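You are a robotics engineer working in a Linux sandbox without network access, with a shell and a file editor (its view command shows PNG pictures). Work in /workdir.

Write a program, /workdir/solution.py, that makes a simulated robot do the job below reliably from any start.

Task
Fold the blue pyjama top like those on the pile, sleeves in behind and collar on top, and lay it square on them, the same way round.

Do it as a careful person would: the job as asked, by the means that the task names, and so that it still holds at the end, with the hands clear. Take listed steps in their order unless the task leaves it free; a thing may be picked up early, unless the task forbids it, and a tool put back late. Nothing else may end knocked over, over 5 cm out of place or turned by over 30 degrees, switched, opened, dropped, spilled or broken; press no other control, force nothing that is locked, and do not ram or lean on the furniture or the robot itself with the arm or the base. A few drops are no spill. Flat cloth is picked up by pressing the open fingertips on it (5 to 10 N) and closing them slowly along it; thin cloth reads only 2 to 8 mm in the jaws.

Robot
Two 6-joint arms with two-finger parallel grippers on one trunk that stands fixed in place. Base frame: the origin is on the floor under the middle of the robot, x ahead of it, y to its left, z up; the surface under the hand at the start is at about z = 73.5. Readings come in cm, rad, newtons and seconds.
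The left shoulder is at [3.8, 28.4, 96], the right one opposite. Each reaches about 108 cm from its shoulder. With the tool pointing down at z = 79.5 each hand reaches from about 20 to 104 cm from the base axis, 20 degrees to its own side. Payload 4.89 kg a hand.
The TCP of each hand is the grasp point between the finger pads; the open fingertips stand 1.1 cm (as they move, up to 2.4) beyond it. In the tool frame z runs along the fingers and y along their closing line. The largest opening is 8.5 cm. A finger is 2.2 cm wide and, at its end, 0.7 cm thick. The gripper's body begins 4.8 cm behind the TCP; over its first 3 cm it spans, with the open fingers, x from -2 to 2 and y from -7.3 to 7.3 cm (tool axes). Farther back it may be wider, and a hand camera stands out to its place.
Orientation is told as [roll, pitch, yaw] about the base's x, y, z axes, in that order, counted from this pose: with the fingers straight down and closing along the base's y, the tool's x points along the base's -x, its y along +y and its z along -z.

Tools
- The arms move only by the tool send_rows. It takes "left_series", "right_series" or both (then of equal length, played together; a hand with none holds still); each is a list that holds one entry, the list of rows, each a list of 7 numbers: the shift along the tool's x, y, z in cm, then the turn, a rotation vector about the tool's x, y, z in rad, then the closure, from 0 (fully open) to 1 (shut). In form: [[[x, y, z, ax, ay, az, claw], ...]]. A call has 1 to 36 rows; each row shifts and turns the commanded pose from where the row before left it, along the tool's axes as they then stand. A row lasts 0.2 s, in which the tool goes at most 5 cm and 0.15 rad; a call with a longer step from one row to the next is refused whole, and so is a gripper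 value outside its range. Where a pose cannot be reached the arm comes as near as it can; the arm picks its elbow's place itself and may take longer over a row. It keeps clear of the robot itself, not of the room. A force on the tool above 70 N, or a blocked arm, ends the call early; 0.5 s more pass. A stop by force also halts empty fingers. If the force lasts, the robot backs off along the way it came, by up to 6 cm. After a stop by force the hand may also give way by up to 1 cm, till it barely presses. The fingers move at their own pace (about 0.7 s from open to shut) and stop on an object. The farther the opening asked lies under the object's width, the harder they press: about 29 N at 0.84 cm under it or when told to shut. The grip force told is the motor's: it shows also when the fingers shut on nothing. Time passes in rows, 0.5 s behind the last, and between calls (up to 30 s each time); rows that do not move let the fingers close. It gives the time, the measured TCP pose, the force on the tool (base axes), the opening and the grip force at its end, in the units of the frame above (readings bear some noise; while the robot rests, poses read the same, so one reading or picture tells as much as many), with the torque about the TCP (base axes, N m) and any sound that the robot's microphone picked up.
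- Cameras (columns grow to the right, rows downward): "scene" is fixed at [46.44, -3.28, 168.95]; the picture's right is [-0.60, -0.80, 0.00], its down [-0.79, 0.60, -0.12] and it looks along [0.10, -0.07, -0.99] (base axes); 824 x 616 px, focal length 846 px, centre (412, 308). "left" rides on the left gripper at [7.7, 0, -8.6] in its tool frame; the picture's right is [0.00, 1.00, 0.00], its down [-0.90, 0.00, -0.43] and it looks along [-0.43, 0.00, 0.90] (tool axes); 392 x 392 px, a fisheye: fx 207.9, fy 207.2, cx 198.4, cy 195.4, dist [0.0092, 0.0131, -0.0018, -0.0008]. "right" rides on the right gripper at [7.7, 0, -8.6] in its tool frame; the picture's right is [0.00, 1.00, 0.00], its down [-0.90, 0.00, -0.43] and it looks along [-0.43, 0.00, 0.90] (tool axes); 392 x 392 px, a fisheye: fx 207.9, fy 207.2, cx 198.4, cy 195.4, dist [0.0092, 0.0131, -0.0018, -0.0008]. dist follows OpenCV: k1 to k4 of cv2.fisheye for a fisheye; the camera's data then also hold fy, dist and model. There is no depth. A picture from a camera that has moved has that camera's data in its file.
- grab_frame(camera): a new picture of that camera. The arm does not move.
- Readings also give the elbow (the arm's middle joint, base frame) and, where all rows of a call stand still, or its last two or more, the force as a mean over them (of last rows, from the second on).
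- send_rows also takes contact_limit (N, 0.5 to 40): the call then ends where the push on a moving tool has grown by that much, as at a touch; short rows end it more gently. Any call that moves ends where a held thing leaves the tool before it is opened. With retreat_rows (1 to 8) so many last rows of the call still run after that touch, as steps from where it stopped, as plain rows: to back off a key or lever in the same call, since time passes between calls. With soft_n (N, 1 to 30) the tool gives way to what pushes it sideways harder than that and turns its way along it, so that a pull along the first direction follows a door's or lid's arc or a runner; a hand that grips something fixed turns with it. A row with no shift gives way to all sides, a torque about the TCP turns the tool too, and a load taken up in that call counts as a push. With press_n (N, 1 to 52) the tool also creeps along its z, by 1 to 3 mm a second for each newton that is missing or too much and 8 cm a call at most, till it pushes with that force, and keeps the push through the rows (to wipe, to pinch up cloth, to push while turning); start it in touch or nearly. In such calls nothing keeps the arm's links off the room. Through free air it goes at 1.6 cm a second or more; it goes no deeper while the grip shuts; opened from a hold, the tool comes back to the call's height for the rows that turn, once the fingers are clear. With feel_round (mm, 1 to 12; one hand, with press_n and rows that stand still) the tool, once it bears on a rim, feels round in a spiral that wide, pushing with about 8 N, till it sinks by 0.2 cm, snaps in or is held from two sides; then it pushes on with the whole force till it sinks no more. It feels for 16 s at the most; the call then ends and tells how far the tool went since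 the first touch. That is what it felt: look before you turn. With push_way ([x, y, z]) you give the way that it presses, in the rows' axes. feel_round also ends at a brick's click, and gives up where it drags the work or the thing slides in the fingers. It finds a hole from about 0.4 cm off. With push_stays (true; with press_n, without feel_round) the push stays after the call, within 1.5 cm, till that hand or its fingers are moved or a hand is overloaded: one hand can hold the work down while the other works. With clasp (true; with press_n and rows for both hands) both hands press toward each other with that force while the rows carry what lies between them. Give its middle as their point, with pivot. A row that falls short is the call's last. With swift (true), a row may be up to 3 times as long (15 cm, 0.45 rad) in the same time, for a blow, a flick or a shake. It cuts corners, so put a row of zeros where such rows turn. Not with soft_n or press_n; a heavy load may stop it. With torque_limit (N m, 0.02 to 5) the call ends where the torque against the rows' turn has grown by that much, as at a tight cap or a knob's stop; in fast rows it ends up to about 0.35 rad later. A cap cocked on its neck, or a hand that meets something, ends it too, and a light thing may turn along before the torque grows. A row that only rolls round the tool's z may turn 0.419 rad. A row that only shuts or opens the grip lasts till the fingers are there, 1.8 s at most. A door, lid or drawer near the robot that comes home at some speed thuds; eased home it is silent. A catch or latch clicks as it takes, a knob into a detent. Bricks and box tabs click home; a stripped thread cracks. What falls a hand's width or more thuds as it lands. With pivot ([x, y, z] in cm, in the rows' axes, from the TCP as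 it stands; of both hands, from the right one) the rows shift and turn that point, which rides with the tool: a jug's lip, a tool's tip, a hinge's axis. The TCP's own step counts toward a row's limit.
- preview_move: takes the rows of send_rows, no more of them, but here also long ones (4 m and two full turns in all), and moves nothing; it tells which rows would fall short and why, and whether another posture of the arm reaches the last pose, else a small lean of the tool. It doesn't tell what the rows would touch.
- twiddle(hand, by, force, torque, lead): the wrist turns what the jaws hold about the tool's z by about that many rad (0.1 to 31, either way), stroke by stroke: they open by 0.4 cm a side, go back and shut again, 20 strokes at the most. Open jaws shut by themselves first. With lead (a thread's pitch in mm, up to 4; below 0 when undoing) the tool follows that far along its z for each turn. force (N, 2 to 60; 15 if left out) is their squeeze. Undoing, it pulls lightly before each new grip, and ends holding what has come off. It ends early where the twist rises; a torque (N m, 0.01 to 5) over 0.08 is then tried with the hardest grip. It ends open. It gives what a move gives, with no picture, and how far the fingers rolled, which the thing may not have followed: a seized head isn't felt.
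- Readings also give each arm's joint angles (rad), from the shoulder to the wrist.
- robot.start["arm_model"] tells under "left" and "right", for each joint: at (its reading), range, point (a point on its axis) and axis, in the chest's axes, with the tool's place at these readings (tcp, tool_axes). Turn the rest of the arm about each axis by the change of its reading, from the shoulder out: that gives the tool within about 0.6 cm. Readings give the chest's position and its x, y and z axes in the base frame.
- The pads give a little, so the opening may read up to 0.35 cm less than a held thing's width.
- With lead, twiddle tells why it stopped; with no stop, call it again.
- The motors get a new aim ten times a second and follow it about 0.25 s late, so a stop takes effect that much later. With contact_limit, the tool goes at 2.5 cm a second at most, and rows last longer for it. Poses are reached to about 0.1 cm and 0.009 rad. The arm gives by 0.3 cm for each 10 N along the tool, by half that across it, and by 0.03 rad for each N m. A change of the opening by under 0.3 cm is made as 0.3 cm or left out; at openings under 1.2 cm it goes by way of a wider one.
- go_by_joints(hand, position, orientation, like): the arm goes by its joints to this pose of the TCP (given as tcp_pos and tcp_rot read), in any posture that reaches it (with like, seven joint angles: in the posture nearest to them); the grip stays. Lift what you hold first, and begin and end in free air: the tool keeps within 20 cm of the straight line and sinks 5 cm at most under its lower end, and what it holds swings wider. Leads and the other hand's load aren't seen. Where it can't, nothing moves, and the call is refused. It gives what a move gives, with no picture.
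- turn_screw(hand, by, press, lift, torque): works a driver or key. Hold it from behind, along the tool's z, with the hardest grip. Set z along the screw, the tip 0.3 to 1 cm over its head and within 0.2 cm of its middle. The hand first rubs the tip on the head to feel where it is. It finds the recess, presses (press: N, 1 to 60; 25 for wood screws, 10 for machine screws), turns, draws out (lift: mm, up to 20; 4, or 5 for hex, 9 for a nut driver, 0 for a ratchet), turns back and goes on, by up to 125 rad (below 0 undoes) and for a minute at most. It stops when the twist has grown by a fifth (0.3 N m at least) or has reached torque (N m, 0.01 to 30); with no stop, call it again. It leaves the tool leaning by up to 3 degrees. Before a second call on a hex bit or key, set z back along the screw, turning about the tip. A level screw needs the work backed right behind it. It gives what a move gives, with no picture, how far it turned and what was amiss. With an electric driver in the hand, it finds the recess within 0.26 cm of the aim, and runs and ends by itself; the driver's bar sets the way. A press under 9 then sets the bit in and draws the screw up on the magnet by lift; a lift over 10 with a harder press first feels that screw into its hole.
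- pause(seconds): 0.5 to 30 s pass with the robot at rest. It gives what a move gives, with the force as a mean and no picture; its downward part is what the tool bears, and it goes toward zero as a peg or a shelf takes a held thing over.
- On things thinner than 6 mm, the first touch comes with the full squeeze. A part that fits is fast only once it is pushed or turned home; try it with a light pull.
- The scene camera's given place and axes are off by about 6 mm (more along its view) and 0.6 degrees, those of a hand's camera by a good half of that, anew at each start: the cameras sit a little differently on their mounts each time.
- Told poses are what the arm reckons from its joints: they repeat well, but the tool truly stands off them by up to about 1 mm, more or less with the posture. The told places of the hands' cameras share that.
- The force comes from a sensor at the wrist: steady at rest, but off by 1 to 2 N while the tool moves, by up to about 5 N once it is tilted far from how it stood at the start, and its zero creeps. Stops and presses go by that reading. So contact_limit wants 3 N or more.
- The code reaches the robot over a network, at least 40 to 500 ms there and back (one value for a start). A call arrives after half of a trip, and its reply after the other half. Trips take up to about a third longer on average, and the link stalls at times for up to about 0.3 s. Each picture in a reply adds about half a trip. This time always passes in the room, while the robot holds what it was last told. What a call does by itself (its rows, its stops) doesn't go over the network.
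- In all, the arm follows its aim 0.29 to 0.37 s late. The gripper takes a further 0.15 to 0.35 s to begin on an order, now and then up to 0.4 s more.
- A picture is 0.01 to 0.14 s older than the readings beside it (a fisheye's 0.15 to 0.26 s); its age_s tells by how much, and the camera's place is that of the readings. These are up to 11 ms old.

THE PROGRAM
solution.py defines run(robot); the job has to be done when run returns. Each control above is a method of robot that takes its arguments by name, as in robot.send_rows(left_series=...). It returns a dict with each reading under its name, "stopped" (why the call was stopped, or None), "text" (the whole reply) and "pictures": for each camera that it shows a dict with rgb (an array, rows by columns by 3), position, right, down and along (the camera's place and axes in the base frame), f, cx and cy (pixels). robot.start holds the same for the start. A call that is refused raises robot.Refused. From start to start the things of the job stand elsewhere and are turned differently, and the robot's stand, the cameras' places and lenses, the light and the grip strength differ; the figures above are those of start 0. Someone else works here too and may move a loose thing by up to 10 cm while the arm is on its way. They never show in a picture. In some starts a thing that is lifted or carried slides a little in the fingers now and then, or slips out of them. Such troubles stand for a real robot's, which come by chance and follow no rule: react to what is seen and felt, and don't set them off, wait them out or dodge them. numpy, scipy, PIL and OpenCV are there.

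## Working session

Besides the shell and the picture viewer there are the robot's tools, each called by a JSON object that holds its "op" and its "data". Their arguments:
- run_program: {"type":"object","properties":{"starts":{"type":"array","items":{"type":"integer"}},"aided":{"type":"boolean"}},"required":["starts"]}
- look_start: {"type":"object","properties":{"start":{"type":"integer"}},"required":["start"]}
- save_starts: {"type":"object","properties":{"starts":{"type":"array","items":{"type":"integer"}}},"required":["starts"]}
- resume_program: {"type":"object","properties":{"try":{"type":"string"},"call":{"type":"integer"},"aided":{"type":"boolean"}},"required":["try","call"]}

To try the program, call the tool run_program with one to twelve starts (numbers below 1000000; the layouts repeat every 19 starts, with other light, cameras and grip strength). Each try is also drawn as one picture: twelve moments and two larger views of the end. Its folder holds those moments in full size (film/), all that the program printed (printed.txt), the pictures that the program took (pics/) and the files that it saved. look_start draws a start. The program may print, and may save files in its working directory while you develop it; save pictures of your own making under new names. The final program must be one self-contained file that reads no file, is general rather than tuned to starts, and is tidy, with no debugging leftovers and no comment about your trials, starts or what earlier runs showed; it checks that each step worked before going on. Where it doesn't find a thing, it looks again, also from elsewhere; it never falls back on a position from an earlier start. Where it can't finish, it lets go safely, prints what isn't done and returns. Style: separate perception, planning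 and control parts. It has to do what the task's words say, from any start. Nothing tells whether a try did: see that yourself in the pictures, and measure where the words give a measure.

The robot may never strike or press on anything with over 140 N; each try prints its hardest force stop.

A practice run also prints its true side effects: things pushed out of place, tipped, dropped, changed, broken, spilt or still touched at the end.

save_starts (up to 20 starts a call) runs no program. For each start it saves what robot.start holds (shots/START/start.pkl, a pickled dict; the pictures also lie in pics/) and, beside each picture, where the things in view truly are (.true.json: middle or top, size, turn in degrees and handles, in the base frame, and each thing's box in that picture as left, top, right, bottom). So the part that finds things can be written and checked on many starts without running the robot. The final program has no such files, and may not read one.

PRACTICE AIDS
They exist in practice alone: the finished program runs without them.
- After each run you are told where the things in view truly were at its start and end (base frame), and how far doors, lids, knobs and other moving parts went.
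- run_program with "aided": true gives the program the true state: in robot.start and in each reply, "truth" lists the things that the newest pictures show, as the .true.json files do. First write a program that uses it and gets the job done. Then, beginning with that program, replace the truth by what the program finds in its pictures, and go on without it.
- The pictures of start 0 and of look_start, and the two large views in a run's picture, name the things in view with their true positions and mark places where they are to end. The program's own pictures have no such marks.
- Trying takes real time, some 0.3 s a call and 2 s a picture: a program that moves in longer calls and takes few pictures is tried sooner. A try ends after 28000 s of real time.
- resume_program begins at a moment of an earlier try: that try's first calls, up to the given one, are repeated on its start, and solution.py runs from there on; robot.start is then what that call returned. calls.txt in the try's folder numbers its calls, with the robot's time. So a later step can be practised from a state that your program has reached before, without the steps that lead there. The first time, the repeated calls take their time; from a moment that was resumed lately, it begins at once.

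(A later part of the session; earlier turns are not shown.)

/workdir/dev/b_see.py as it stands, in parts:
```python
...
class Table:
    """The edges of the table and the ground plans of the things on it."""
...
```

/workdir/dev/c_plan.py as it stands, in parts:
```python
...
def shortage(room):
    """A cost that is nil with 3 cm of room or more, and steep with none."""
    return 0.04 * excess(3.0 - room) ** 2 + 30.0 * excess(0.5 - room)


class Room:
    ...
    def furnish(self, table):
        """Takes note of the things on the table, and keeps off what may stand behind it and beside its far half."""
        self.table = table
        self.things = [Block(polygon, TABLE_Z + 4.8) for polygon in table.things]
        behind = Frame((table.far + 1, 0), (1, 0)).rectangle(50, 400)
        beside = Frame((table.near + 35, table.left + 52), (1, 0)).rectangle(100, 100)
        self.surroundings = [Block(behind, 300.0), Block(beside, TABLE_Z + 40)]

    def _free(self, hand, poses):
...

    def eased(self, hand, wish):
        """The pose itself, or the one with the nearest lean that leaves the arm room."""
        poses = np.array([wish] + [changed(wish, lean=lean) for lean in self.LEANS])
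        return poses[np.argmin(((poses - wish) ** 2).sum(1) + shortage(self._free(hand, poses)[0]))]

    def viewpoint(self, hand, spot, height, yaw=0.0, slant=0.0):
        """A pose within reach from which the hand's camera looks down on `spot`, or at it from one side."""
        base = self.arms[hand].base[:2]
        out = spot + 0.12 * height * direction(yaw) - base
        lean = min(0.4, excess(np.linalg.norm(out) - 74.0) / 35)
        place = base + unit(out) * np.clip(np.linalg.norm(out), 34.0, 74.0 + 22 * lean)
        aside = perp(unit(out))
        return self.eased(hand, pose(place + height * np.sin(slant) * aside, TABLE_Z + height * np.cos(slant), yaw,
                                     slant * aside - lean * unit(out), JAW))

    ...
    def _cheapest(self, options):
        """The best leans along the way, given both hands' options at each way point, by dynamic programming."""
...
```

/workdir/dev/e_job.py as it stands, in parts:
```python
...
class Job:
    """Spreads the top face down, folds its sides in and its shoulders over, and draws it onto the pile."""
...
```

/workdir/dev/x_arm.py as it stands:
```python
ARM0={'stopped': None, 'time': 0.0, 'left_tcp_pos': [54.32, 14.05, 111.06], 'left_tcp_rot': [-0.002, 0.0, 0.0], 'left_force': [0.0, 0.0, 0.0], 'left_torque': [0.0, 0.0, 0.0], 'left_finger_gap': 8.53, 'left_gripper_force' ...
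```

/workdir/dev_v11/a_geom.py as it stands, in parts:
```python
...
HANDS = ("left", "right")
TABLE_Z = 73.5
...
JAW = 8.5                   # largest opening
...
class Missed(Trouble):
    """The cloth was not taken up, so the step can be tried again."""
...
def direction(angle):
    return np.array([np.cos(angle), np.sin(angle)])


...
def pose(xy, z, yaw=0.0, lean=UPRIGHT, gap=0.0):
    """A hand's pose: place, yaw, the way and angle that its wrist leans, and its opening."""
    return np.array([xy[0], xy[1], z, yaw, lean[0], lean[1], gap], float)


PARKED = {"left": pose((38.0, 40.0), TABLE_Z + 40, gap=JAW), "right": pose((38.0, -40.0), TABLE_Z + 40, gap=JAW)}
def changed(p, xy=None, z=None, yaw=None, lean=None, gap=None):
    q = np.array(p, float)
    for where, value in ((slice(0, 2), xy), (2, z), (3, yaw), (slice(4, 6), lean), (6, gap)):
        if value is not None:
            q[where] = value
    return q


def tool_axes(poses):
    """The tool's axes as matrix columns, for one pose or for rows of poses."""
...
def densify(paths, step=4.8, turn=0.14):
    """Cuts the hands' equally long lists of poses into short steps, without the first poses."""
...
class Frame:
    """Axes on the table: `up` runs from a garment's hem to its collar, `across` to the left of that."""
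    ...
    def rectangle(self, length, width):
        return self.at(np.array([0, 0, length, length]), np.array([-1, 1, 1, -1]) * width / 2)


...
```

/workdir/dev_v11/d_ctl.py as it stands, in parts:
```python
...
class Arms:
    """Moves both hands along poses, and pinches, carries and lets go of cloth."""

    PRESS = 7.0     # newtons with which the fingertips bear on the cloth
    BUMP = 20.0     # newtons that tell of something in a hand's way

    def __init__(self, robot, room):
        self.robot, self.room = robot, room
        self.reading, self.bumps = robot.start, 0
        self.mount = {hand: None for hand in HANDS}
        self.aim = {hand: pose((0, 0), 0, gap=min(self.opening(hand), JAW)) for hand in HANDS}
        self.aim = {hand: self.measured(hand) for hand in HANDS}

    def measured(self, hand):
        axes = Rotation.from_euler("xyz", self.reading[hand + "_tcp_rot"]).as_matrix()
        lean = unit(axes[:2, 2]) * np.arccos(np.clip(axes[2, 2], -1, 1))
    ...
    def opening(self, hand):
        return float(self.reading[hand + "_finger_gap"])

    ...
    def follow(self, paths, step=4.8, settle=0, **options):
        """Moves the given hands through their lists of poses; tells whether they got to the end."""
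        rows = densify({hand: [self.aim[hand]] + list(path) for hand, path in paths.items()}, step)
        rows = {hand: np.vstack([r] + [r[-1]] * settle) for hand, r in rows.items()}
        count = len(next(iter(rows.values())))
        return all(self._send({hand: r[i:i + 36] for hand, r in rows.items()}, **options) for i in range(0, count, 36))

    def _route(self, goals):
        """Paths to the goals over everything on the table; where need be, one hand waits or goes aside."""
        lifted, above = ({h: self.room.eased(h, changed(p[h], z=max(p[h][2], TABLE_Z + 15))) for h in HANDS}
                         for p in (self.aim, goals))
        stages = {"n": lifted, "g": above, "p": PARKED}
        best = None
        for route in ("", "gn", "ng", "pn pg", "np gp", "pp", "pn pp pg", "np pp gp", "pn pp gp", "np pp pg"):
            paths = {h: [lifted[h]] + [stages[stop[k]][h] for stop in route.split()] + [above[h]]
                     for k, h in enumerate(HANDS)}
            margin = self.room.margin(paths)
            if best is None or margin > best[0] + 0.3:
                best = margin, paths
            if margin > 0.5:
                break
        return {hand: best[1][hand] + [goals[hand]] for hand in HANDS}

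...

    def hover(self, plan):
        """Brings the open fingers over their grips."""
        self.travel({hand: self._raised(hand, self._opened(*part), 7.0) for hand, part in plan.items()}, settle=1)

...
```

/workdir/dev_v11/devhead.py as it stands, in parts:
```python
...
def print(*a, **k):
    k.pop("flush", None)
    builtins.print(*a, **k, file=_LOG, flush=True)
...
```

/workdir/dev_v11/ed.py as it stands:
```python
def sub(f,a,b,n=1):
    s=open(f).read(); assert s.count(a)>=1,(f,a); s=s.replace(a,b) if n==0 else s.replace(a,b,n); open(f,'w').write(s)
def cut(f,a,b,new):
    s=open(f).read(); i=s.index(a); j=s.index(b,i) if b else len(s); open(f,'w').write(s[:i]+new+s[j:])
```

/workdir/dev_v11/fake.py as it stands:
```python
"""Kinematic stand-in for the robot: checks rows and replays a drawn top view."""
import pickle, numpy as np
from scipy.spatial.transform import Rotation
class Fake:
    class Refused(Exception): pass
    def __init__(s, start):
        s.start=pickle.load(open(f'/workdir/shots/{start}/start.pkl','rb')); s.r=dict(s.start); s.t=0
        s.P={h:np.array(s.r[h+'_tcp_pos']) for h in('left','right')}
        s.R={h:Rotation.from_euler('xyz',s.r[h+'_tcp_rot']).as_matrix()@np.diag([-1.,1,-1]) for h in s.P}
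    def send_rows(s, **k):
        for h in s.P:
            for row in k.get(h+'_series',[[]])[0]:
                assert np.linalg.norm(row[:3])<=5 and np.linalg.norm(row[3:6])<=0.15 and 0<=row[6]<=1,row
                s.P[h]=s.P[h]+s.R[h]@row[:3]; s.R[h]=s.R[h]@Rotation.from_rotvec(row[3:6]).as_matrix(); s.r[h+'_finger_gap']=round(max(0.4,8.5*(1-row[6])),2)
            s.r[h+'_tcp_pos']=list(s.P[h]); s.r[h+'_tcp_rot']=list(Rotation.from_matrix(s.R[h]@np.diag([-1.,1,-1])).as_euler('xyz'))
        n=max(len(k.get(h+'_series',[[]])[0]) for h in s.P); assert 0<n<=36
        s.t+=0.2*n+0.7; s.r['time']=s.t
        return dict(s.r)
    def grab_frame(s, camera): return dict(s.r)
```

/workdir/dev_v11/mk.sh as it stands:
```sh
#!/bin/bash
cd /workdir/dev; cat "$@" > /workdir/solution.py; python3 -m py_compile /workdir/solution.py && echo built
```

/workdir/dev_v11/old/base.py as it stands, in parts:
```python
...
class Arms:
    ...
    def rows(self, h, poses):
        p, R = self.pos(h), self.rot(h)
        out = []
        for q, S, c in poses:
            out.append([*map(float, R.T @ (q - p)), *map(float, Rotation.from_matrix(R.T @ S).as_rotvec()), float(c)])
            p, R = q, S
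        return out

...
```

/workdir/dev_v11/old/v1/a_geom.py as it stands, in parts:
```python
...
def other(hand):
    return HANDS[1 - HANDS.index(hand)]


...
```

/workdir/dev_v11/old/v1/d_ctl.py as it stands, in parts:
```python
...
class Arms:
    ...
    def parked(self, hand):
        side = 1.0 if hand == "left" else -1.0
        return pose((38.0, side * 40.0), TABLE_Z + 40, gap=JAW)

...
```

```bash
cd /workdir/dev; cat x_sh.py | cut -c1-260 | head -40; head -9 devhead.py; grep -n "SITE" /tmp/rt/032_216/log.txt; grep -n "PILE" /tmp/rt/032_216/log.txt; grep -n "MOUNT" /tmp/rt/032_216/log.txt
```

```text
# ---- shoulder experiment (resume)
import types
CASES = {201: dict(m=[-0.17,-0.07,-0.1,0.33,-0.21,-0.28,-1.34], pile=(63.04,-69.01), site=(35.,-20.), table=(34.,103.2,28.), tub=((74.16,-8.69),(103.37,27.7))),
         224: dict(m=[0.02,0.13,-0.01,0.31,-0.34,0.06,-0.1], pile=(65.56,-72.11), site=(38.2,-12.), table=(39.2,109.,12.8), tub=((79.7,-23.87),(109.09,12.41)))}
def BOOT(robot):
    C = CASES[START]; st = dict(robot.start); st["arm_model"] = ARM0["arm_model"]
    for k, v in ARM0.items(): st.setdefault(k, v)
    job = Job(types.SimpleNamespace(start=st, send_rows=robot.send_rows, grab_frame=robot.grab_frame, Refused=robot.Refused))
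    T = Table.__new__(Table); T.near, T.far, T.left = C["table"]; T.right = -120
    lo, hi = np.array(C["tub"]); T.things = [Frame((lo + hi) / 2 - 12.95 * direction(0.07), direction(0.07)).rectangle(25.9, 34.5)]
    job.room.furnish(T); job.arms.mount["right"] = np.array(C["m"]) / [1, 1, 1, 57, 57, 57, 100]
    job.eyes.check_pile(np.array(C["pile"]), 77.9)
    job.site = Frame(C["site"], (1, 0)); job.landing = landings(job.room, job.site)[0]; job.eyes.where = job.site.at(21.0)
    return job
def MEASURE(job):
    top = Garment(job.eyes.top(), job.site.up, 22.0); A = np.arange(7., 19.5)
    print("DENT %.2f %.2f" % (top.dent(-1), top.dent(1)), top.frame.origin, "%.3f L %.1f" % (heading(top.frame.up), top.length), extents(top.frame.of(top.shape.points), -A, 1)[:, 1] - top.length - np.array([-1.1,-1.7,-2.1,-2.7,-3.2,-3.6,-4.0,-4.5,-4.8,-5.3,-5.
    return top
def run(robot):
    job = BOOT(robot); top = MEASURE(job)
    for _ in range(2):
        if top.dent(-1) < 0.3: break
        job.arms.slide(job.approach(top.shape, [[smoothing(top, -1)]])); top = MEASURE(job)
    frame, shape = top.frame, top.shape
    for side in (-1, 1): frame, shape = job.fold_side(frame, shape, side)
    job.fold_over(frame, shape)

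import os, builtins, time, pickle
_LOG = open("log.txt", "a")
_T0 = time.time()
def print(*a, **k):
    k.pop("flush", None)
    builtins.print(*a, **k, file=_LOG, flush=True)
START = int(os.getcwd().split("start")[-1].split("_")[0]) if "start" in os.getcwd() else -1
np.set_printoptions(precision=2, suppress=True, linewidth=200)
11:SITE [ 29.4 -24. ] 0.0 table [29.4 99.2 12.8] [(array([ 69.75, -23.69]), array([99.07, 11.97]))]
9:PILE [ 53.88 -78.78] 6.1 22.7 x 18.6 top 78.0 []
7:MOUNT 4 [-0.08 -0.2  -0.06  0.44 -0.22  0.02 -0.01] 77.21
```

```bash
cd /workdir/dev; cp -r /workdir/dev /workdir/dev_v12 2>/dev/null; grep -n "ARM0" *.py /workdir/runs/031*/solution.py | cut -c1-200 | head; ls /workdir/runs | tail -8
```

```text
x_5.py:2:ARM0={'stopped': None, 'time': 0.0, 'left_tcp_pos': [54.32, 14.05, 111.06], 'left_tcp_rot': [-0.002, 0.0, 0.0], 'left_force': [0.0, 0.0, 0.0], 'left_torque': [0.0, 0.0, 0.0], 'left_finger_gap
x_arm.py:1:ARM0={'stopped': None, 'time': 0.0, 'left_tcp_pos': [54.32, 14.05, 111.06], 'left_tcp_rot': [-0.002, 0.0, 0.0], 'left_force': [0.0, 0.0, 0.0], 'left_torque': [0.0, 0.0, 0.0], 'left_finger_g
x_sh.py:7:    C = CASES[START]; st = dict(robot.start); st["arm_model"] = ARM0["arm_model"]
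x_sh.py:8:    for k, v in ARM0.items(): st.setdefault(k, v)
x_tow.py:5:    st0 = pickle.load(open(f"/workdir/shots/{START % 19}/start.pkl", "rb")) if False else ARM0
/workdir/runs/031_start201/solution.py:1744:ARM0={'stopped': None, 'time': 0.0, 'left_tcp_pos': [54.32, 14.05, 111.06], 'left_tcp_rot': [-0.002, 0.0, 0.0], 'left_force': [0.0, 0.0, 0.0], 'left_torque'
/workdir/runs/031_start201/solution.py:1751:    C = CASES[START]; st = dict(robot.start); st["arm_model"] = ARM0["arm_model"]
/workdir/runs/031_start201/solution.py:1752:    for k, v in ARM0.items(): st.setdefault(k, v)
032_start210
032_start212
032_start215
032_start216
032_start224
032_start227
033_start216
033_start227
```

```bash
cd /workdir/dev; cat > e13.py <<'EOF'
from ed import *
cut('c_plan.py','    def eased(self, hand, wish):','    def viewpoint(','''    def _leanings(self, hand, wish):
        """The pose with other leans of the wrist, the cheapest first, with their costs and the arm's links."""
        poses = np.array([wish] + [changed(wish, lean=lean) for lean in self.LEANS])
        room, links = self._free(hand, poses)
        cost = ((poses - wish) ** 2).sum(1) + shortage(room)
        best = np.argsort(cost, kind="stable")[:16]
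        return poses[best], cost[best], [part[best] for part in links]

    def eased(self, hand, wish):
        """The pose itself, or the one with the nearest lean that leaves the arm room."""
        return self._leanings(hand, wish)[0][0]

    def eased_both(self, wishes):
        """The same for both hands, whose arms must also keep clear of each other."""
        paths = self._cheapest({hand: [self._leanings(hand, wishes[hand])] for hand in HANDS})[1]
        return {hand: path[0] for hand, path in paths.items()}

''')
cut('d_ctl.py','    def _route(self, goals):','    def hover(self, plan):','''    def _route(self, goals, routes):
        """Paths to the goals over everything on the table, by the first of the routes that leaves the arms room."""
        lifted, above = (self.room.eased_both({h: changed(p[h], z=max(p[h][2], TABLE_Z + 15)) for h in HANDS})
                         for p in (self.aim, goals))
        stages = {"n": lifted, "g": above, "p": PARKED}
        best = None
        for route in routes:
            paths = {h: [lifted[h]] + [stages[stop[k]][h] for stop in route.split()] + [above[h]]
                     for k, h in enumerate(HANDS)}
            margin = self.room.margin(paths)
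            if best is None or margin > best[0] + 0.3:
                best = margin, paths
            if margin > 0.5:
                break
        return {hand: best[1][hand] + [goals[hand]] for hand in HANDS}

    def _disentangle(self):
        """Moves each hand in turn a short way up and aside, to where the arms have most room."""
        for hand in HANDS:
            self.aim[hand][6] = min(self.opening(hand), JAW)
        for hand in HANDS:
            for rank in range(3):
                now = self.aim[hand]
                steps = [changed(now, now[:2] + 6 * direction(way), now[2] + 2, lean=0.7 * now[4:6])
                         for way in np.arange(8) * np.pi / 4]
                steps.sort(key=lambda p: -self.room.margin({**{h: [q, q] for h, q in self.aim.items()}, hand: [now, p]}))
                if self.follow({hand: [steps[rank]]}, contact_limit=10.0):
                    break

    def _reach(self, goals, settle=0):
        """Tells whether the hands got to their goals. Arms that halt are disentangled, and go one after the other."""
        for routes in (self.ROUTES, self.ROUTES[3:], self.ROUTES[:5:-1]):
            if self.follow(self._route(goals, routes), settle=settle):
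                return True
            self._disentangle()
        return False

    def travel(self, goals, settle=0):
        """Takes empty hands to their goals; a hand with none is parked."""
        if not self._reach(self.room.eased_both({**PARKED, **goals}), settle):
            raise Missed("an arm did not get to its place")

    def park(self):
        self._reach(PARKED)

''')
sub('d_ctl.py','''    BUMP = 20.0     # newtons that tell of something in a hand's way
''','''    BUMP = 20.0     # newtons that tell of something in a hand's way
    # Stops on the way, for the left and the right hand: where it is now, at its goal or parked.
    ROUTES = ("", "gn", "ng", "pn pg", "np gp", "pp", "pn pp pg", "np pp gp", "pn pp gp", "np pp pg")
''')
EOF
PYTHONPATH=. python3 e13.py
cat > x_jam.py <<'EOF'

# ---- jam experiment (resume)
import types
def TEXT(tag, r): builtins.print("##", tag, r["text"] if isinstance(r, dict) else r, file=_LOG, flush=True)
def ROWS(A, rows):
    series = {}
    for hand, poses in rows.items():
        chain = np.vstack([A.aim[hand], poses]); axes = tool_axes(chain)
        shifts = np.einsum("nij,ni->nj", axes[:-1], np.diff(chain[:, :3], axis=0))
        turns = Rotation.from_matrix(axes[:-1].transpose(0, 2, 1) @ axes[1:]).as_rotvec()
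        series[hand + "_series"] = [np.hstack([shifts, turns, np.clip(1 - chain[1:, 6:] / JAW, 0, 1)]).tolist()]
    return series
def run(robot):
    st = dict(robot.start); st["arm_model"] = ARM0["arm_model"]
    for k, v in ARM0.items(): st.setdefault(k, v)
    TEXT("start", robot.start)
    job = Job(types.SimpleNamespace(start=st, send_rows=robot.send_rows, grab_frame=robot.grab_frame, Refused=robot.Refused))
    A, room = job.arms, job.room
    T = Table.__new__(Table); T.near, T.far, T.left = 29.4, 99.2, 12.8; T.right = -120
    T.things = [Frame((69.75, -5.9), (1, 0)).rectangle(29.3, 35.6)]; room.furnish(T)
    send = A._send
    def _send(rows, **o):
        ok = send(rows, **o)
        if not ok: TEXT("send", A.reading)
        return ok
    A._send = _send
    print("AIM", A.aim, room.margin({h: [A.aim[h]] * 2 for h in HANDS}))
    goals = {**PARKED, "right": pose((42.63, -26.91), 103.5, gap=JAW)}
    for route in A.ROUTES[:5]:
        paths = A._route(goals, [route]); rows = densify({h: [A.aim[h]] + paths[h] for h in HANDS})
        print("ROUTE", route, room.margin(paths), paths["left"][0], paths["right"][0])
        TEXT("preview", robot.preview_move(**ROWS(A, {h: v[:36] for h, v in rows.items()})))
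    try:
        A.travel(goals); print("ARRIVED")
    except Missed:
        print("STUCK", A.aim)
EOF
./mk.sh a_geom.py devhead.py b_see.py c_plan.py d_ctl.py e_job.py x_arm.py x_jam.py
cat > j2.py <<'EOF'
import os,sys; sys.path.insert(0,'/workdir/dev')
from fake import Fake
import numpy as np
os.makedirs('/tmp/j_start216',exist_ok=True); os.chdir('/tmp/j_start216'); open('log.txt','w')
G={}; exec(open('/workdir/solution.py').read(),G)
R=Fake(7); R.preview_move=lambda **k:'ok'
A=G['Arms'](R,G['Room'](R.start))
A.follow({'left':[np.array([34.25,-17.21,80.23,-1.72,-0.65,0.38,1.8])],'right':[np.array([34.18,-31.63,80.91,1.43,-0.25,0.43,1.8])]})
R.start=dict(R.r)
n=[0]; old=R.send_rows
def sr(**k):
    n[0]+=1
    return dict(R.r) if n[0] in (1,2,5) else old(**k)
R.send_rows=sr
G['run'](R); print(open('log.txt').read()[-3500:])
EOF
python3 j2.py | grep -v "^left_\|^right_\|^chest" | cut -c1-250
```

```text
built
7 [ 34.25 -17.21  88.5   -1.72  -0.65   0.38   1.8 ] [ 34.18 -31.63  88.5    1.43   0.     0.5    1.8 ]
## preview ok
ROUTE pn pg 1.9185043752545177 [ 34.25 -17.21  88.5   -1.72  -0.65   0.38   1.8 ] [ 34.18 -31.63  88.5    1.43   0.     0.5    1.8 ]
## preview ok
ROUTE np gp 1.9185043752545177 [ 34.25 -17.21  88.5   -1.72  -0.65   0.38   1.8 ] [ 34.18 -31.63  88.5    1.43   0.     0.5    1.8 ]
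## preview ok
  mv t=3.5 w=0 n=17  | l [ 34.25 -17.21  80.23  -1.72  -0.65   0.38] g1.8 F[0.0, 0.0, 0.0] | r [ 34.18 -31.63  80.91   1.43  -0.25   0.43] g1.8 F[0.0, 0.0, 0.0] SHORT []
## send time: 0.0
  mv t=3.5 w=0 n=2 {'contact_limit': 10.0} | l [ 34.25 -17.21  80.23  -1.72  -0.65   0.38] g1.8 F[0.0, 0.0, 0.0] 
## send time: 0.0
  mv t=4.6 w=0 n=2 {'contact_limit': 10.0} | l [ 34.25 -11.21  82.23  -1.72  -0.46   0.27] g1.8 F[0.0, 0.0, 0.0] 
  mv t=5.7 w=0 n=2 {'contact_limit': 10.0} | r [ 38.42 -27.39  82.91   1.43  -0.17   0.3 ] g1.8 F[0.0, 0.0, 0.0] 
  mv t=5.7 w=0 n=29  | l [ 34.25 -11.21  82.23  -1.72  -0.46   0.27] g1.8 F[0.0, 0.0, 0.0] | r [ 38.42 -27.39  82.91   1.43  -0.17   0.3 ] g1.8 F[0.0, 0.0, 0.0] SHORT []
## send time: 0.0
  mv t=6.8 w=0 n=2 {'contact_limit': 10.0} | l [34.25 -5.21 84.23 -1.72 -0.32  0.19] g1.8 F[0.0, 0.0, 0.0] 
  mv t=7.9 w=0 n=2 {'contact_limit': 10.0} | r [ 44.42 -27.39  84.91   1.43  -0.12   0.21] g1.8 F[0.0, 0.0, 0.0] 
  mv t=15.0 w=1 n=32  | l [ 38.   40.  113.5  -0.    0.   -0. ] g8.5 F[0.0, 0.0, 0.0] | r [ 42.63 -26.91 103.5    0.     0.    -0.  ] g8.5 F[0.0, 0.0, 0.0] 
ARRIVED
```

```bash
cd /workdir/dev; python3 - <<'EOF'
from ed import *
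sub('x_jam.py','''    for route in A.ROUTES[:5]:''','''    old = {h: [room.eased(h, changed(A.aim[h], z=88.5)), goals[h], goals[h]] for h in HANDS}; print("OLD", old)
    rows = densify({h: [A.aim[h]] + old[h] for h in HANDS})
    TEXT("preview old", robot.preview_move(**ROWS(A, {h: v[:36] for h, v in rows.items()})))
    for route in A.ROUTES[:5]:''')
sub('x_jam.py','''    try:
        A.travel(goals)''','''    for _ in range(2): A.follow({h: [room.eased(h, changed(A.aim[h], z=88.5)), goals[h], goals[h]] for h in HANDS})
    print("NOW", A.aim, room.margin({h: [A.aim[h]] * 2 for h in HANDS}))
    try:
        A.travel(goals)''')
EOF
./mk.sh a_geom.py devhead.py b_see.py c_plan.py d_ctl.py e_job.py x_arm.py x_jam.py; python3 j2.py | tail -2 | cut -c1-200
```

```text
built
ARRIVED
```

{"op": "resume_program", "data": {"try": "032_start216", "call": 105}}

```text
start 216: the program ran to its end; ended at 247 s after 9 calls; force stops 0; side effects: none; picture: runs/034_start216/film.png
truly, at the start (base frame, cm): blue pyjama top middle [56.4, -27.3, 77.0], its own corners (two of the hem, then the upper outer ends) [[56.7, -31.9, 73.8], [57.6, -27.8, 73.6], [63.7, -22.9, 73.6], [46.0, -28.9, 73.6]], the middle of its top edge [55.1, -21.9, 74.1], 21% lying open; folded pyjama top middle [53.9, -78.8, 76.6], turned -84.0 degrees; folded pyjama top middle [53.9, -78.1, 74.5], turned -87.0 degrees
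truly, at the end (base frame, cm): blue pyjama top middle [45.6, -27.6, 74.9], its own corners (two of the hem, then the upper outer ends) [[36.9, -29.0, 74.6], [39.5, -22.7, 74.9], [43.4, -29.5, 75.1], [42.4, -24.6, 75.0]], the middle of its top edge [34.9, -26.8, 73.7], 29% lying open
truly, parts that move: cover of the grey paperback book turns from 0 (shut) to 180 (open) degrees: -0 at the start, -0 to -0 on the way, -0 at the end; front half of the grey paperback book turns from 0 (shut) to 180 (open) degrees: -0 at the start, -0 to -0 on the way, -0 at the end
```

```bash
cd /workdir; cut -c1-700 runs/034_start216/log.txt; cat runs/034_start216/calls.txt | tail -12
```

```text
## start time: 239.3
left_tcp_pos: [34.25, -17.07, 79.9]
left_tcp_rot: [0.712, -0.251, -1.813]
left_force: [-0.1, -0.4, -0.1]
left_torque: [0.07, -0.03, -0.01]
left_finger_gap: 1.77
left_gripper_force: 0.1
left_joint angles: [1.045, 0.73, 0.0, 2.023, 3.43, 1.916, -0.796]
left_elbow: [19.59, 17.1, 127.69]
right_tcp_pos: [34.02, -31.57, 80.49]
right_tcp_rot: [-0.33, 0.382, 1.36]
right_force: [-0.1, 1.1, 0.2]
right_torque: [-0.13, -0.01, -0.11]
right_finger_gap: 1.77
right_gripper_force: 0.1
right_joint angles: [0.284, 0.145, 0.0, 2.714, 2.993, 2.054, -1.173]
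right_elbow: [11.69, -39.6, 138.09]
left joints allow a turn about the tool's z of: [2.269, -3.84]
right joints allow a turn about the tool's z of: [4.189, -1.745]
chest position: [-0.01, -0.0, 96.0]
chest axes: [[1.0, 0.0, 0.0001], [0.0, 1.0, 0.0], [-0.0001, 0.0, 1.0]]
AIM {'left': array([ 34.25, -17.07,  79.9 ,  -1.72,  -0.65,   0.37,   1.77]), 'right': array([ 34.02, -31.57,  80.49,   1.42,  -0.25,   0.43,   1.77])} 1.6226743597117057
OLD {'left': [array([ 34.25, -17.07,  88.5 ,  -1.72,  -0.65,   0.37,   1.77]), array([ 38. ,  40. , 113.5,   0. ,   0. ,   0. ,   8.5]), array([ 38. ,  40. , 113.5,   0. ,   0. ,   0. ,   8.5])], 'right': [array([ 34.02, -31.57,  88.5 ,   1.42,  -0.37,   0.65,   1.77]), array([ 42.63, -26.91, 103.5 ,   0.  ,   0.  ,   0.  ,   8.5 ]), array([ 42.63, -26.91, 103.5 ,   0.  ,   0.  ,   0.  ,   8.5 ])]}
## preview old left hand would fall short: row 2 (row 2: the arm would meet the other arm; short by 0.7 cm and 0.0 rad; another posture of the arm reaches the last pose)
ROUTE  1.9284539124922127 [ 34.25 -17.07  88.5   -1.72  -0.65   0.37   1.77] [ 34.02 -31.57  88.5    1.42   0.     0.5    1.77]
## preview every row is in reach
ROUTE gn 1.9284539124922127 [ 34.25 -17.07  88.5   -1.72  -0.65   0.37   1.77] [ 34.02 -31.57  88.5    1.42   0.     0.5    1.77]
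## preview every row is in reach
ROUTE ng 1.9284539124922127 [ 34.25 -17.07  88.5   -1.72  -0.65   0.37   1.77] [ 34.02 -31.57  88.5    1.42   0.     0.5    1.77]
## preview every row is in reach
ROUTE pn pg 1.9284539124922127 [ 34.25 -17.07  88.5   -1.72  -0.65   0.37   1.77] [ 34.02 -31.57  88.5    1.42   0.     0.5    1.77]
## preview every row is in reach
ROUTE np gp 1.9284539124922127 [ 34.25 -17.07  88.5   -1.72  -0.65   0.37   1.77] [ 34.02 -31.57  88.5    1.42   0.     0.5    1.77]
## preview every row is in reach
  mv t=241.4 w=721 n=17  | l [ 34.3  -17.1   87.8   -1.72  -0.65   0.37] g1.77 F[0.2, -0.2, 0.3] | r [ 33.96 -31.53  88.48   1.43  -0.37   0.65] g1.77 F[-0.2, 2.0, 1.5] SHORT ['left hand out of reach, approached as far as the arm can: row 2 (row 2: the arm would meet the other arm; short by 0.7 cm and 0.0 rad)']
## send time: 241.4
left_tcp_pos: [34.3, -17.1, 87.8]
left_tcp_rot: [0.71, -0.251, -1.812]
left_force: [0.2, -0.2, 0.3]
left_torque: [0.06, 0.0, -0.03]
left_finger_gap: 1.77
left_gripper_force: 0.0
left_joint angles: [1.045, 0.548, 0.0, 2.025, 3.248, 1.916, -0.796]
left_elbow: [16.5, 22.48, 132.3]
left hand out of reach, approached as far as the arm can: row 2 (row 2: the arm would meet the other arm; short by 0.7 cm and 0.0 rad)
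right_tcp_pos: [33.96, -31.53, 88.48]
right_tcp_rot: [-0.522, 0.564, 1.273]
right_force: [-0.2, 2.0, 1.5]
right_torque: [-0.09, 0.05, -0.2]
right_finger_gap: 1.77
right_gripper_force: 0.1
right_joint angles: [0.459, -0.066, 0.0, 2.627, 2.62, 2.316, -0.99]
right_elbow: [3.19, -42.6, 138.4]
left joints allow a turn about the tool's z of: [2.269, -0.175]
right joints allow a turn about the tool's z of: [4.014, -1.92]
chest position: [-0.01, 0.01, 96.0]
chest axes: [[1.0, 0.0, 0.0001], [0.0, 1.0, -0.0001], [-0.0001, 0.0001, 1.0]]
  mv t=243.1 w=724 n=16  | l [ 34.3  -17.11  87.84  -1.72  -0.65   0.37] g8.53 F[0.0, -0.2, 0.2] | r [ 34.05 -31.56  88.51   1.43  -0.37   0.65] g8.49 F[-0.2, 2.4, 1.0] SHORT ['left hand out of reach, approached as far as the arm can: row 1 (row 1: the arm would meet the other arm; short by 0.7 cm and 0.0 rad)']
## send time: 243.1
left_tcp_pos: [34.3, -17.11, 87.84]
left_tcp_rot: [0.71, -0.251, -1.812]
left_force: [0.0, -0.2, 0.2]
left_torque: [0.05, -0.03, -0.02]
left_finger_gap: 8.53
left_gripper_force: 0.1
left_joint angles: [1.045, 0.546, 0.0, 2.025, 3.246, 1.916, -0.796]
left_elbow: [16.5, 22.48, 132.3]
left hand out of reach, approached as far as the arm can: row 1 (row 1: the arm would meet the other arm; short by 0.7 cm and 0.0 rad)
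right_tcp_pos: [34.05, -31.56, 88.51]
right_tcp_rot: [-0.522, 0.564, 1.273]
right_force: [-0.2, 2.4, 1.0]
right_torque: [-0.16, 0.03, -0.23]
right_finger_gap: 8.49
right_gripper_force: 0.0
right_joint angles: [0.459, -0.066, 0.0, 2.627, 2.62, 2.318, -0.991]
right_elbow: [3.19, -42.6, 138.4]
left joints allow a turn about the tool's z of: [2.269, -0.175]
right joints allow a turn about the tool's z of: [4.014, -1.92]
chest position: [-0.0, -0.0, 96.0]
chest axes: [[1.0, 0.0, 0.0], [0.0, 1.0, 0.0], [0.0, 0.0, 1.0]]
NOW {'left': array([ 34.3 , -17.11,  87.84,  -1.72,  -0.65,   0.37,   8.5 ]), 'right': array([ 34.05, -31.56,  88.51,   1.43,  -0.37,   0.65,   8.5 ])} -2.9447035286341254
  mv t=247.3 w=728 n=17  | l [ 38.    39.93 113.57  -0.     0.    -0.  ] g8.53 F[-0.1, -0.3, -0.8] | r [ 42.66 -26.84 103.54  -0.     0.     0.  ] g8.49 F[-0.6, 0.7, 0.2] 
ARRIVED
103 236.0 s send_rows
104 237.9 s send_rows
105 239.3 s send_rows
106 239.4 s preview_move
107 239.6 s preview_move
108 239.7 s preview_move
109 239.8 s preview_move
110 240.0 s preview_move
111 240.2 s preview_move
112 241.4 s send_rows
113 243.1 s send_rows
114 247.3 s send_rows
```

```bash
cd /workdir; cp sol_029.py solution.py; for f in runs/03[02]_start*/log.txt runs/029_start*/log.txt; do s=${f#*start}; s=${s%%/*}; echo -n "$((s%19)) $s "; grep -h "^SITE" $f | cut -c1-70 | tr '\n' ' '; grep -h "^FLAT" $f | tail -1 | cut -c1-150; done | sort -n | cut -c1-220; grep -n "VIEW\|PLAN\|FLAT\|SIDE\|DENT" runs/032_start208/log.txt | cut -c1-200; cat runs/032_start208/printed.txt
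```

```text
0 209 SITE [38.6 -8. ] 0.0 table [ 38.6 108.2  32.4] [(array([79.81, -3.51]) FLAT [39.3  -8.79] -0.03 L 42.4 w 31.0 flat 0.946 marks 0 [30.51 20.31] [ 31.43 -23.89]
1 210 SITE [ 30.6 -24. ] 0.0 table [28.6 98.2 22.6] [(array([ 69.63, -13.76] FLAT [ 31.63 -25.13] -0.03 L 42.1 w 31.6 flat 0.948 marks 0 [30.96 21.24] [ 31.51 -24.56]
1 210 SITE [ 30.6 -24. ] 0.0 table [28.6 98.4 22.8] [(array([ 69.5 , -13.73] FLAT [ 30.99 -24.85] -0.05 L 42.4 w 31.5 flat 0.959 marks 0 [29.05 22.08] [ 31.81 -24.64]
2 211 SITE [ 33.2 -20. ] 0.09999999999999999 table [29.2 98.6 33. ] [(array( FLAT [ 34.99 -21.2 ] 0.07 L 42.1 w 31.8 flat 0.956 marks 0 [29.04 22.23] [ 33.72 -22.61]
3 212 SITE [ 29. -16.] 0.0 table [29.  98.2 22.2] [(array([ 69.56, -14.01]), FLAT [ 28.74 -16.64] -0.06 L 43.0 w 32.1 flat 0.952 marks 0 [31.72 22.82] [ 33.61 -24.35]
3 212 SITE [ 29. -16.] 0.0 table [29.  98.2 22.2] [(array([ 69.57, -13.97]), FLAT [ 29.13 -17.31] -0.05 L 42.6 w 31.3 flat 0.966 marks 0 [31.08 22.66] [ 32.07 -24.56]
4 175 SITE [ 23.8 -16. ] 0.0 table [23.8 93.2 17.8] [(array([ 64.41, -18.99] FLAT [ 25.23 -17.41] -0.01 L 42.6 w 31.8 flat 0.950 marks 0 [33.04 24.06] [ 33.1  -24.55]
4 213 SITE [ 23.6 -16. ] 0.0 table [23.6 93.6 17.8] [(array([ 64.59, -18.87] FLAT [ 25.04 -17.53] -0.02 L 42.8 w 31.8 flat 0.957 marks 0 [31.41 23.61] [ 33.34 -24.56]
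4 232 SITE [ 23.8 -16. ] 0.0 table [23.8 92.8 17.8] [(array([ 64.57, -18.95] FLAT [ 23.57 -16.77] 0.01 L 43.5 w 31.4 flat 0.953 marks 0 [33.35 22.99] [ 32.3  -25.01]
4 251 SITE [ 23.4 -16. ] 0.0 table [23.4 93.6 17.8] [(array([ 64.97, -18.8 ] FLAT [ 24.8  -16.72] -0.01 L 42.4 w 31.4 flat 0.957 marks 0 [30.92 22.12] [ 31.72 -24.67]
5 214 SITE [ 34.6 -18. ] 0.0 table [ 33.6 103.2  27.4] [(array([74.36, -8.58 FLAT [ 34.6  -18.34] -0.03 L 42.6 w 31.4 flat 0.949 marks 0 [29.58 21.62] [ 32.94 -24.7 ]
6 215 SITE [ 22.8 -18. ] 0.0 table [19.8 89.  33. ] [(array([59.85, -3.66]), FLAT [ 23.23 -18.64] -0.05 L 42.4 w 31.7 flat 0.955 marks 0 [30.22 21.44] [ 31.49 -23.95]
6 215 SITE [ 22.8 -18. ] 0.0 table [19.8 89.  33. ] [(array([59.88, -3.66]), FLAT [ 23.2  -18.48] 0.01 L 42.6 w 31.6 flat 0.955 marks 0 [30.35 21.47] [ 32.23 -24.55]
7 216 SITE [ 29.4 -24. ] 0.0 table [29.4 99.2 12.8] [(array([ 69.75, -23.69] FLAT [ 28.7  -25.32] -0.12 L 43.2 w 31.5 flat 0.966 marks 0 [31.25 22.58] [ 32.84 -24.56]
7 216 SITE [ 29.4 -24. ] 0.0 table [29.4 99.2 13. ] [(array([ 69.79, -23.66] FLAT [ 30.19 -25.73] -0.07 L 43.0 w 31.9 flat 0.956 marks 0 [34.46 21.63] [ 32.23 -23.61]
7 235 SITE [ 29.4 -24. ] 0.0 table [29.4 98.8 12.8] [(array([ 69.67, -23.51] FLAT [ 29.98 -25.22] -0.08 L 42.6 w 31.3 flat 0.963 marks 0 [32.14 22.97] [ 32.76 -23.92]
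8 198 SITE [ 33.4 -18. ] 0.0 table [ 33.4 103.4  18. ] [(array([ 74.31, -19. FLAT [ 33.6  -19.71] -0.05 L 43.1 w 31.4 flat 0.969 marks 0 [31.98 23.37] [ 33.34 -24.41]
9 199 SITE [ 28.6 -24. ] 0.09999999999999999 table [23.6 93.4 27.6] [(array( FLAT [ 29.2 -25.1] 0.04 L 42.2 w 31.4 flat 0.953 marks 0 [30.88 22.75] [ 33.32 -23.98]
9 199 SITE [ 28.6 -24. ] 0.09999999999999999 table [23.6 93.4 27.6] [(array( FLAT [ 29.57 -24.97] 0.12 L 42.9 w 30.9 flat 0.930 marks 0 [36.6  18.61] [ 31.95 -23.74]
10 200 SITE [ 22.8 -16. ] 0.0 table [19.8 88.  32.4] [(array([59.89, -3.62]), FLAT [ 24.57 -17.67] 0.01 L 42.3 w 31.6 flat 0.949 marks 0 [29.23 20.78] [ 32.19 -24.45]
11 201 SITE [ 35. -20.] 0.0 table [ 34.  103.2  28. ] [(array([74.16, -8.69]) FLAT [ 34.79 -21.22] -0.03 L 43.1 w 31.8 flat 0.944 marks 0 [31.44 21.09] [ 33.84 -22.46]
11 201 SITE [ 35. -20.] 0.0 table [ 34.  103.2  28. ] [(array([74.29, -8.65]) FLAT [ 35.59 -21.14] -0.04 L 42.9 w 31.4 flat 0.954 marks 0 [32.02 20.99] [ 32.19 -24.83]
12 202 SITE [38.8 -8. ] 0.0 table [ 38.8 108.8  32.8] [(array([79.8 , -3.83]) FLAT [39.08 -8.94] -0.04 L 43.0 w 31.8 flat 0.964 marks 0 [33.54 22.36] [ 34.73 -21.83]
13 203 SITE [ 32.8 -20. ] 0.09999999999999999 table [28.8 98.2 31.6] [(array( FLAT [ 33.97 -21.74] 0.11 L 42.7 w 31.6 flat 0.952 marks 0 [32.41 20.59] [ 32.34 -25.06]
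14 185 SITE [ 23.4 -18. ] 0.09999999999999999 table [19.4 88.2 32.4] [(array( FLAT [ 23.59 -19.22] 0.07 L 42.9 w 32.1 flat 0.935 marks 0 [31.17 21.08] [ 34.12 -22.44]
14 204 SITE [ 23.4 -18. ] 0.09999999999999999 table [18.4 87.8 32.8] [(array( FLAT [ 23.68 -18.64] 0.01 L 42.1 w 31.8 flat 0.958 marks 0 [30.18 23.1 ] [ 34.06 -23.54]
15 205 SITE [ 38.2 -14. ] 0.0 table [ 39.2 108.2  12.6] [(array([ 79.66, -23. FLAT [ 38.48 -15.2 ] 0.02 L 43.8 w 31.1 flat 0.946 marks 0 [33.02 22.48] [ 33.38 -24.74]
15 205 SITE [ 38.2 -14. ] 0.0 table [ 39.2 108.4  12.6] [(array([ 79.5 , -23. FLAT [ 38.45 -14.92] -0.06 L 43.0 w 31.4 flat 0.963 marks 0 [31.83 24.16] [ 32.56 -23.87]
15 224 SITE [ 38.2 -12. ] 0.0 table [ 39.2 109.   12.8] [(array([ 79.7 , -23. FLAT [ 38.46 -13.47] -0.02 L 43.5 w 31.4 flat 0.950 marks 0 [32.97 23.89] [ 32.95 -24.53]
15 224 SITE [ 38.2 -14. ] 0.0 table [ 39.2 109.   12.8] [(array([ 79.65, -23. FLAT [ 38.6 -15.4] -0.01 L 43.2 w 31.4 flat 0.956 marks 0 [33.29 23.84] [ 31.94 -25.18]
16 206 SITE [ 29.8 -24. ] 0.09999999999999999 table [28.8 98.4 23. ] [(array( FLAT [ 29.8  -25.05] 0.02 L 42.9 w 31.6 flat 0.968 marks 0 [32.47 23.62] [ 33.14 -24.2 ]
17 207 SITE [38.6 -8. ] 0.0 table [ 38.6 108.6  33.2] [(array([79.47, -3.66]) FLAT [38.71 -8.59] -0.05 L 42.5 w 31.5 flat 0.967 marks 0 [32.24 23.32] [ 33.6  -23.07]
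18 208 SITE [ 37.6 -20. ] 0.0 table [ 38.6 108.2   3.6] [(array([ 79.61, -33. FLAT [ 37.8  -20.54] -0.00 L 42.8 w 31.2 flat 0.965 marks 0 [31.89 24.28] [ 32.11 -24.11]
18 208 SITE [ 37.6 -20. ] 0.0 table [ 38.6 108.2   3.6] [(array([ 79.65, -33. FLAT [ 38.06 -20.67] -0.03 L 43.5 w 31.6 flat 0.938 marks 0 [34.91 24.97] [ 32.98 -24.9 ]
18 227 SITE [ 38. -22.] 0.0 table [ 39.  108.8   2.8] [(array([ 79.54, -33.54 FLAT [ 38.73 -23.42] -0.01 L 42.6 w 31.6 flat 0.960 marks 0 [31.97 23.43] [ 32.58 -23.96]
18 227 SITE [ 38. -22.] 0.0 table [ 39.  108.8   2.8] [(array([ 79.55, -33.49 FLAT [ 38.56 -24.15] 0.01 L 43.2 w 31.4 flat 0.958 marks 0 [32.54 22.93] [ 33.32 -24.29]
14:VIEW 1 area 272 [ 60.35 -42.67] []
15:PLAN twists 1 cost inf
16:PLAN twists 5 cost 1.59/0.9
37:VIEW 2 area 988 [ 61.56 -30.6 ] []
38:FLAT [ 45.98 -33.22] 0.16 L 31.6 w 31.2 flat 0.597 marks 1 [31.16 21.63] [ 26.67 -23.62]
39:PLAN twists 1 cost 16.46
40:PLAN twists 5 cost 16.46/0.0
41:PLAN twists 1 cost 16.46
42:PLAN twists 5 cost 16.46/0.0
53:VIEW 3 area 1414 [ 59.73 -30.88] []
54:FLAT [ 38.   -31.86] 0.01 L 43.6 w 31.5 flat 0.933 marks 0 [33.96 25.05] [ 35.49 -18.16]
55:PLAN twists 1 cost 0.02
57:PLAN twists 1 cost 0.02
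67:PLAN twists 1 cost 0.41
78:VIEW 4 area 1478 [ 60.14 -21.02] []
79:FLAT [ 38.06 -20.67] -0.03 L 43.5 w 31.6 flat 0.938 marks 0 [34.91 24.97] [ 32.98 -24.9 ]
80:DENT 0.13 -1.34 [ 38.06 -20.67] -0.025
81:PLAN twists 1 cost 0.13
92:VIEW 5 area 1133 [ 60.1 -16.7] []
93:SIDE -1 [-8.64 -8.7  -8.76 -9.22 -9.28 -9.14 -9.2  -9.24 -9.32 -8.18]
94:PLAN twists 1 cost 0.69
105:VIEW 6 area 1149 [ 60.06 -16.3 ] []
106:SIDE 1 [15.55 16.25 16.36 16.47 16.57 16.48 21.39 23.7  25.   17.5 ]
107:PLAN twists 1 cost 13.57
108:PLAN twists 5 cost 1.31/0.9
119:VIEW 7 area 734 [ 59.03 -22.28] []
120:SIDE 1 [7.96 8.2  8.3  8.35 8.24 8.3  8.17 8.24 8.11 7.98]
122:PLAN twists 1 cost 0.12
131:VIEW 8 area 718 [ 57.31 -21.8 ] []
134:PLAN twists 1 cost inf
135:PLAN twists 5 cost 2.15/0.9
146:VIEW 9 area 412 [ 50.28 -21.52] []
151:PLAN twists 1 cost 1.01
163:VIEW 10 area 433 [ 69.18 -93.83] []
A hand met something in its way.
```

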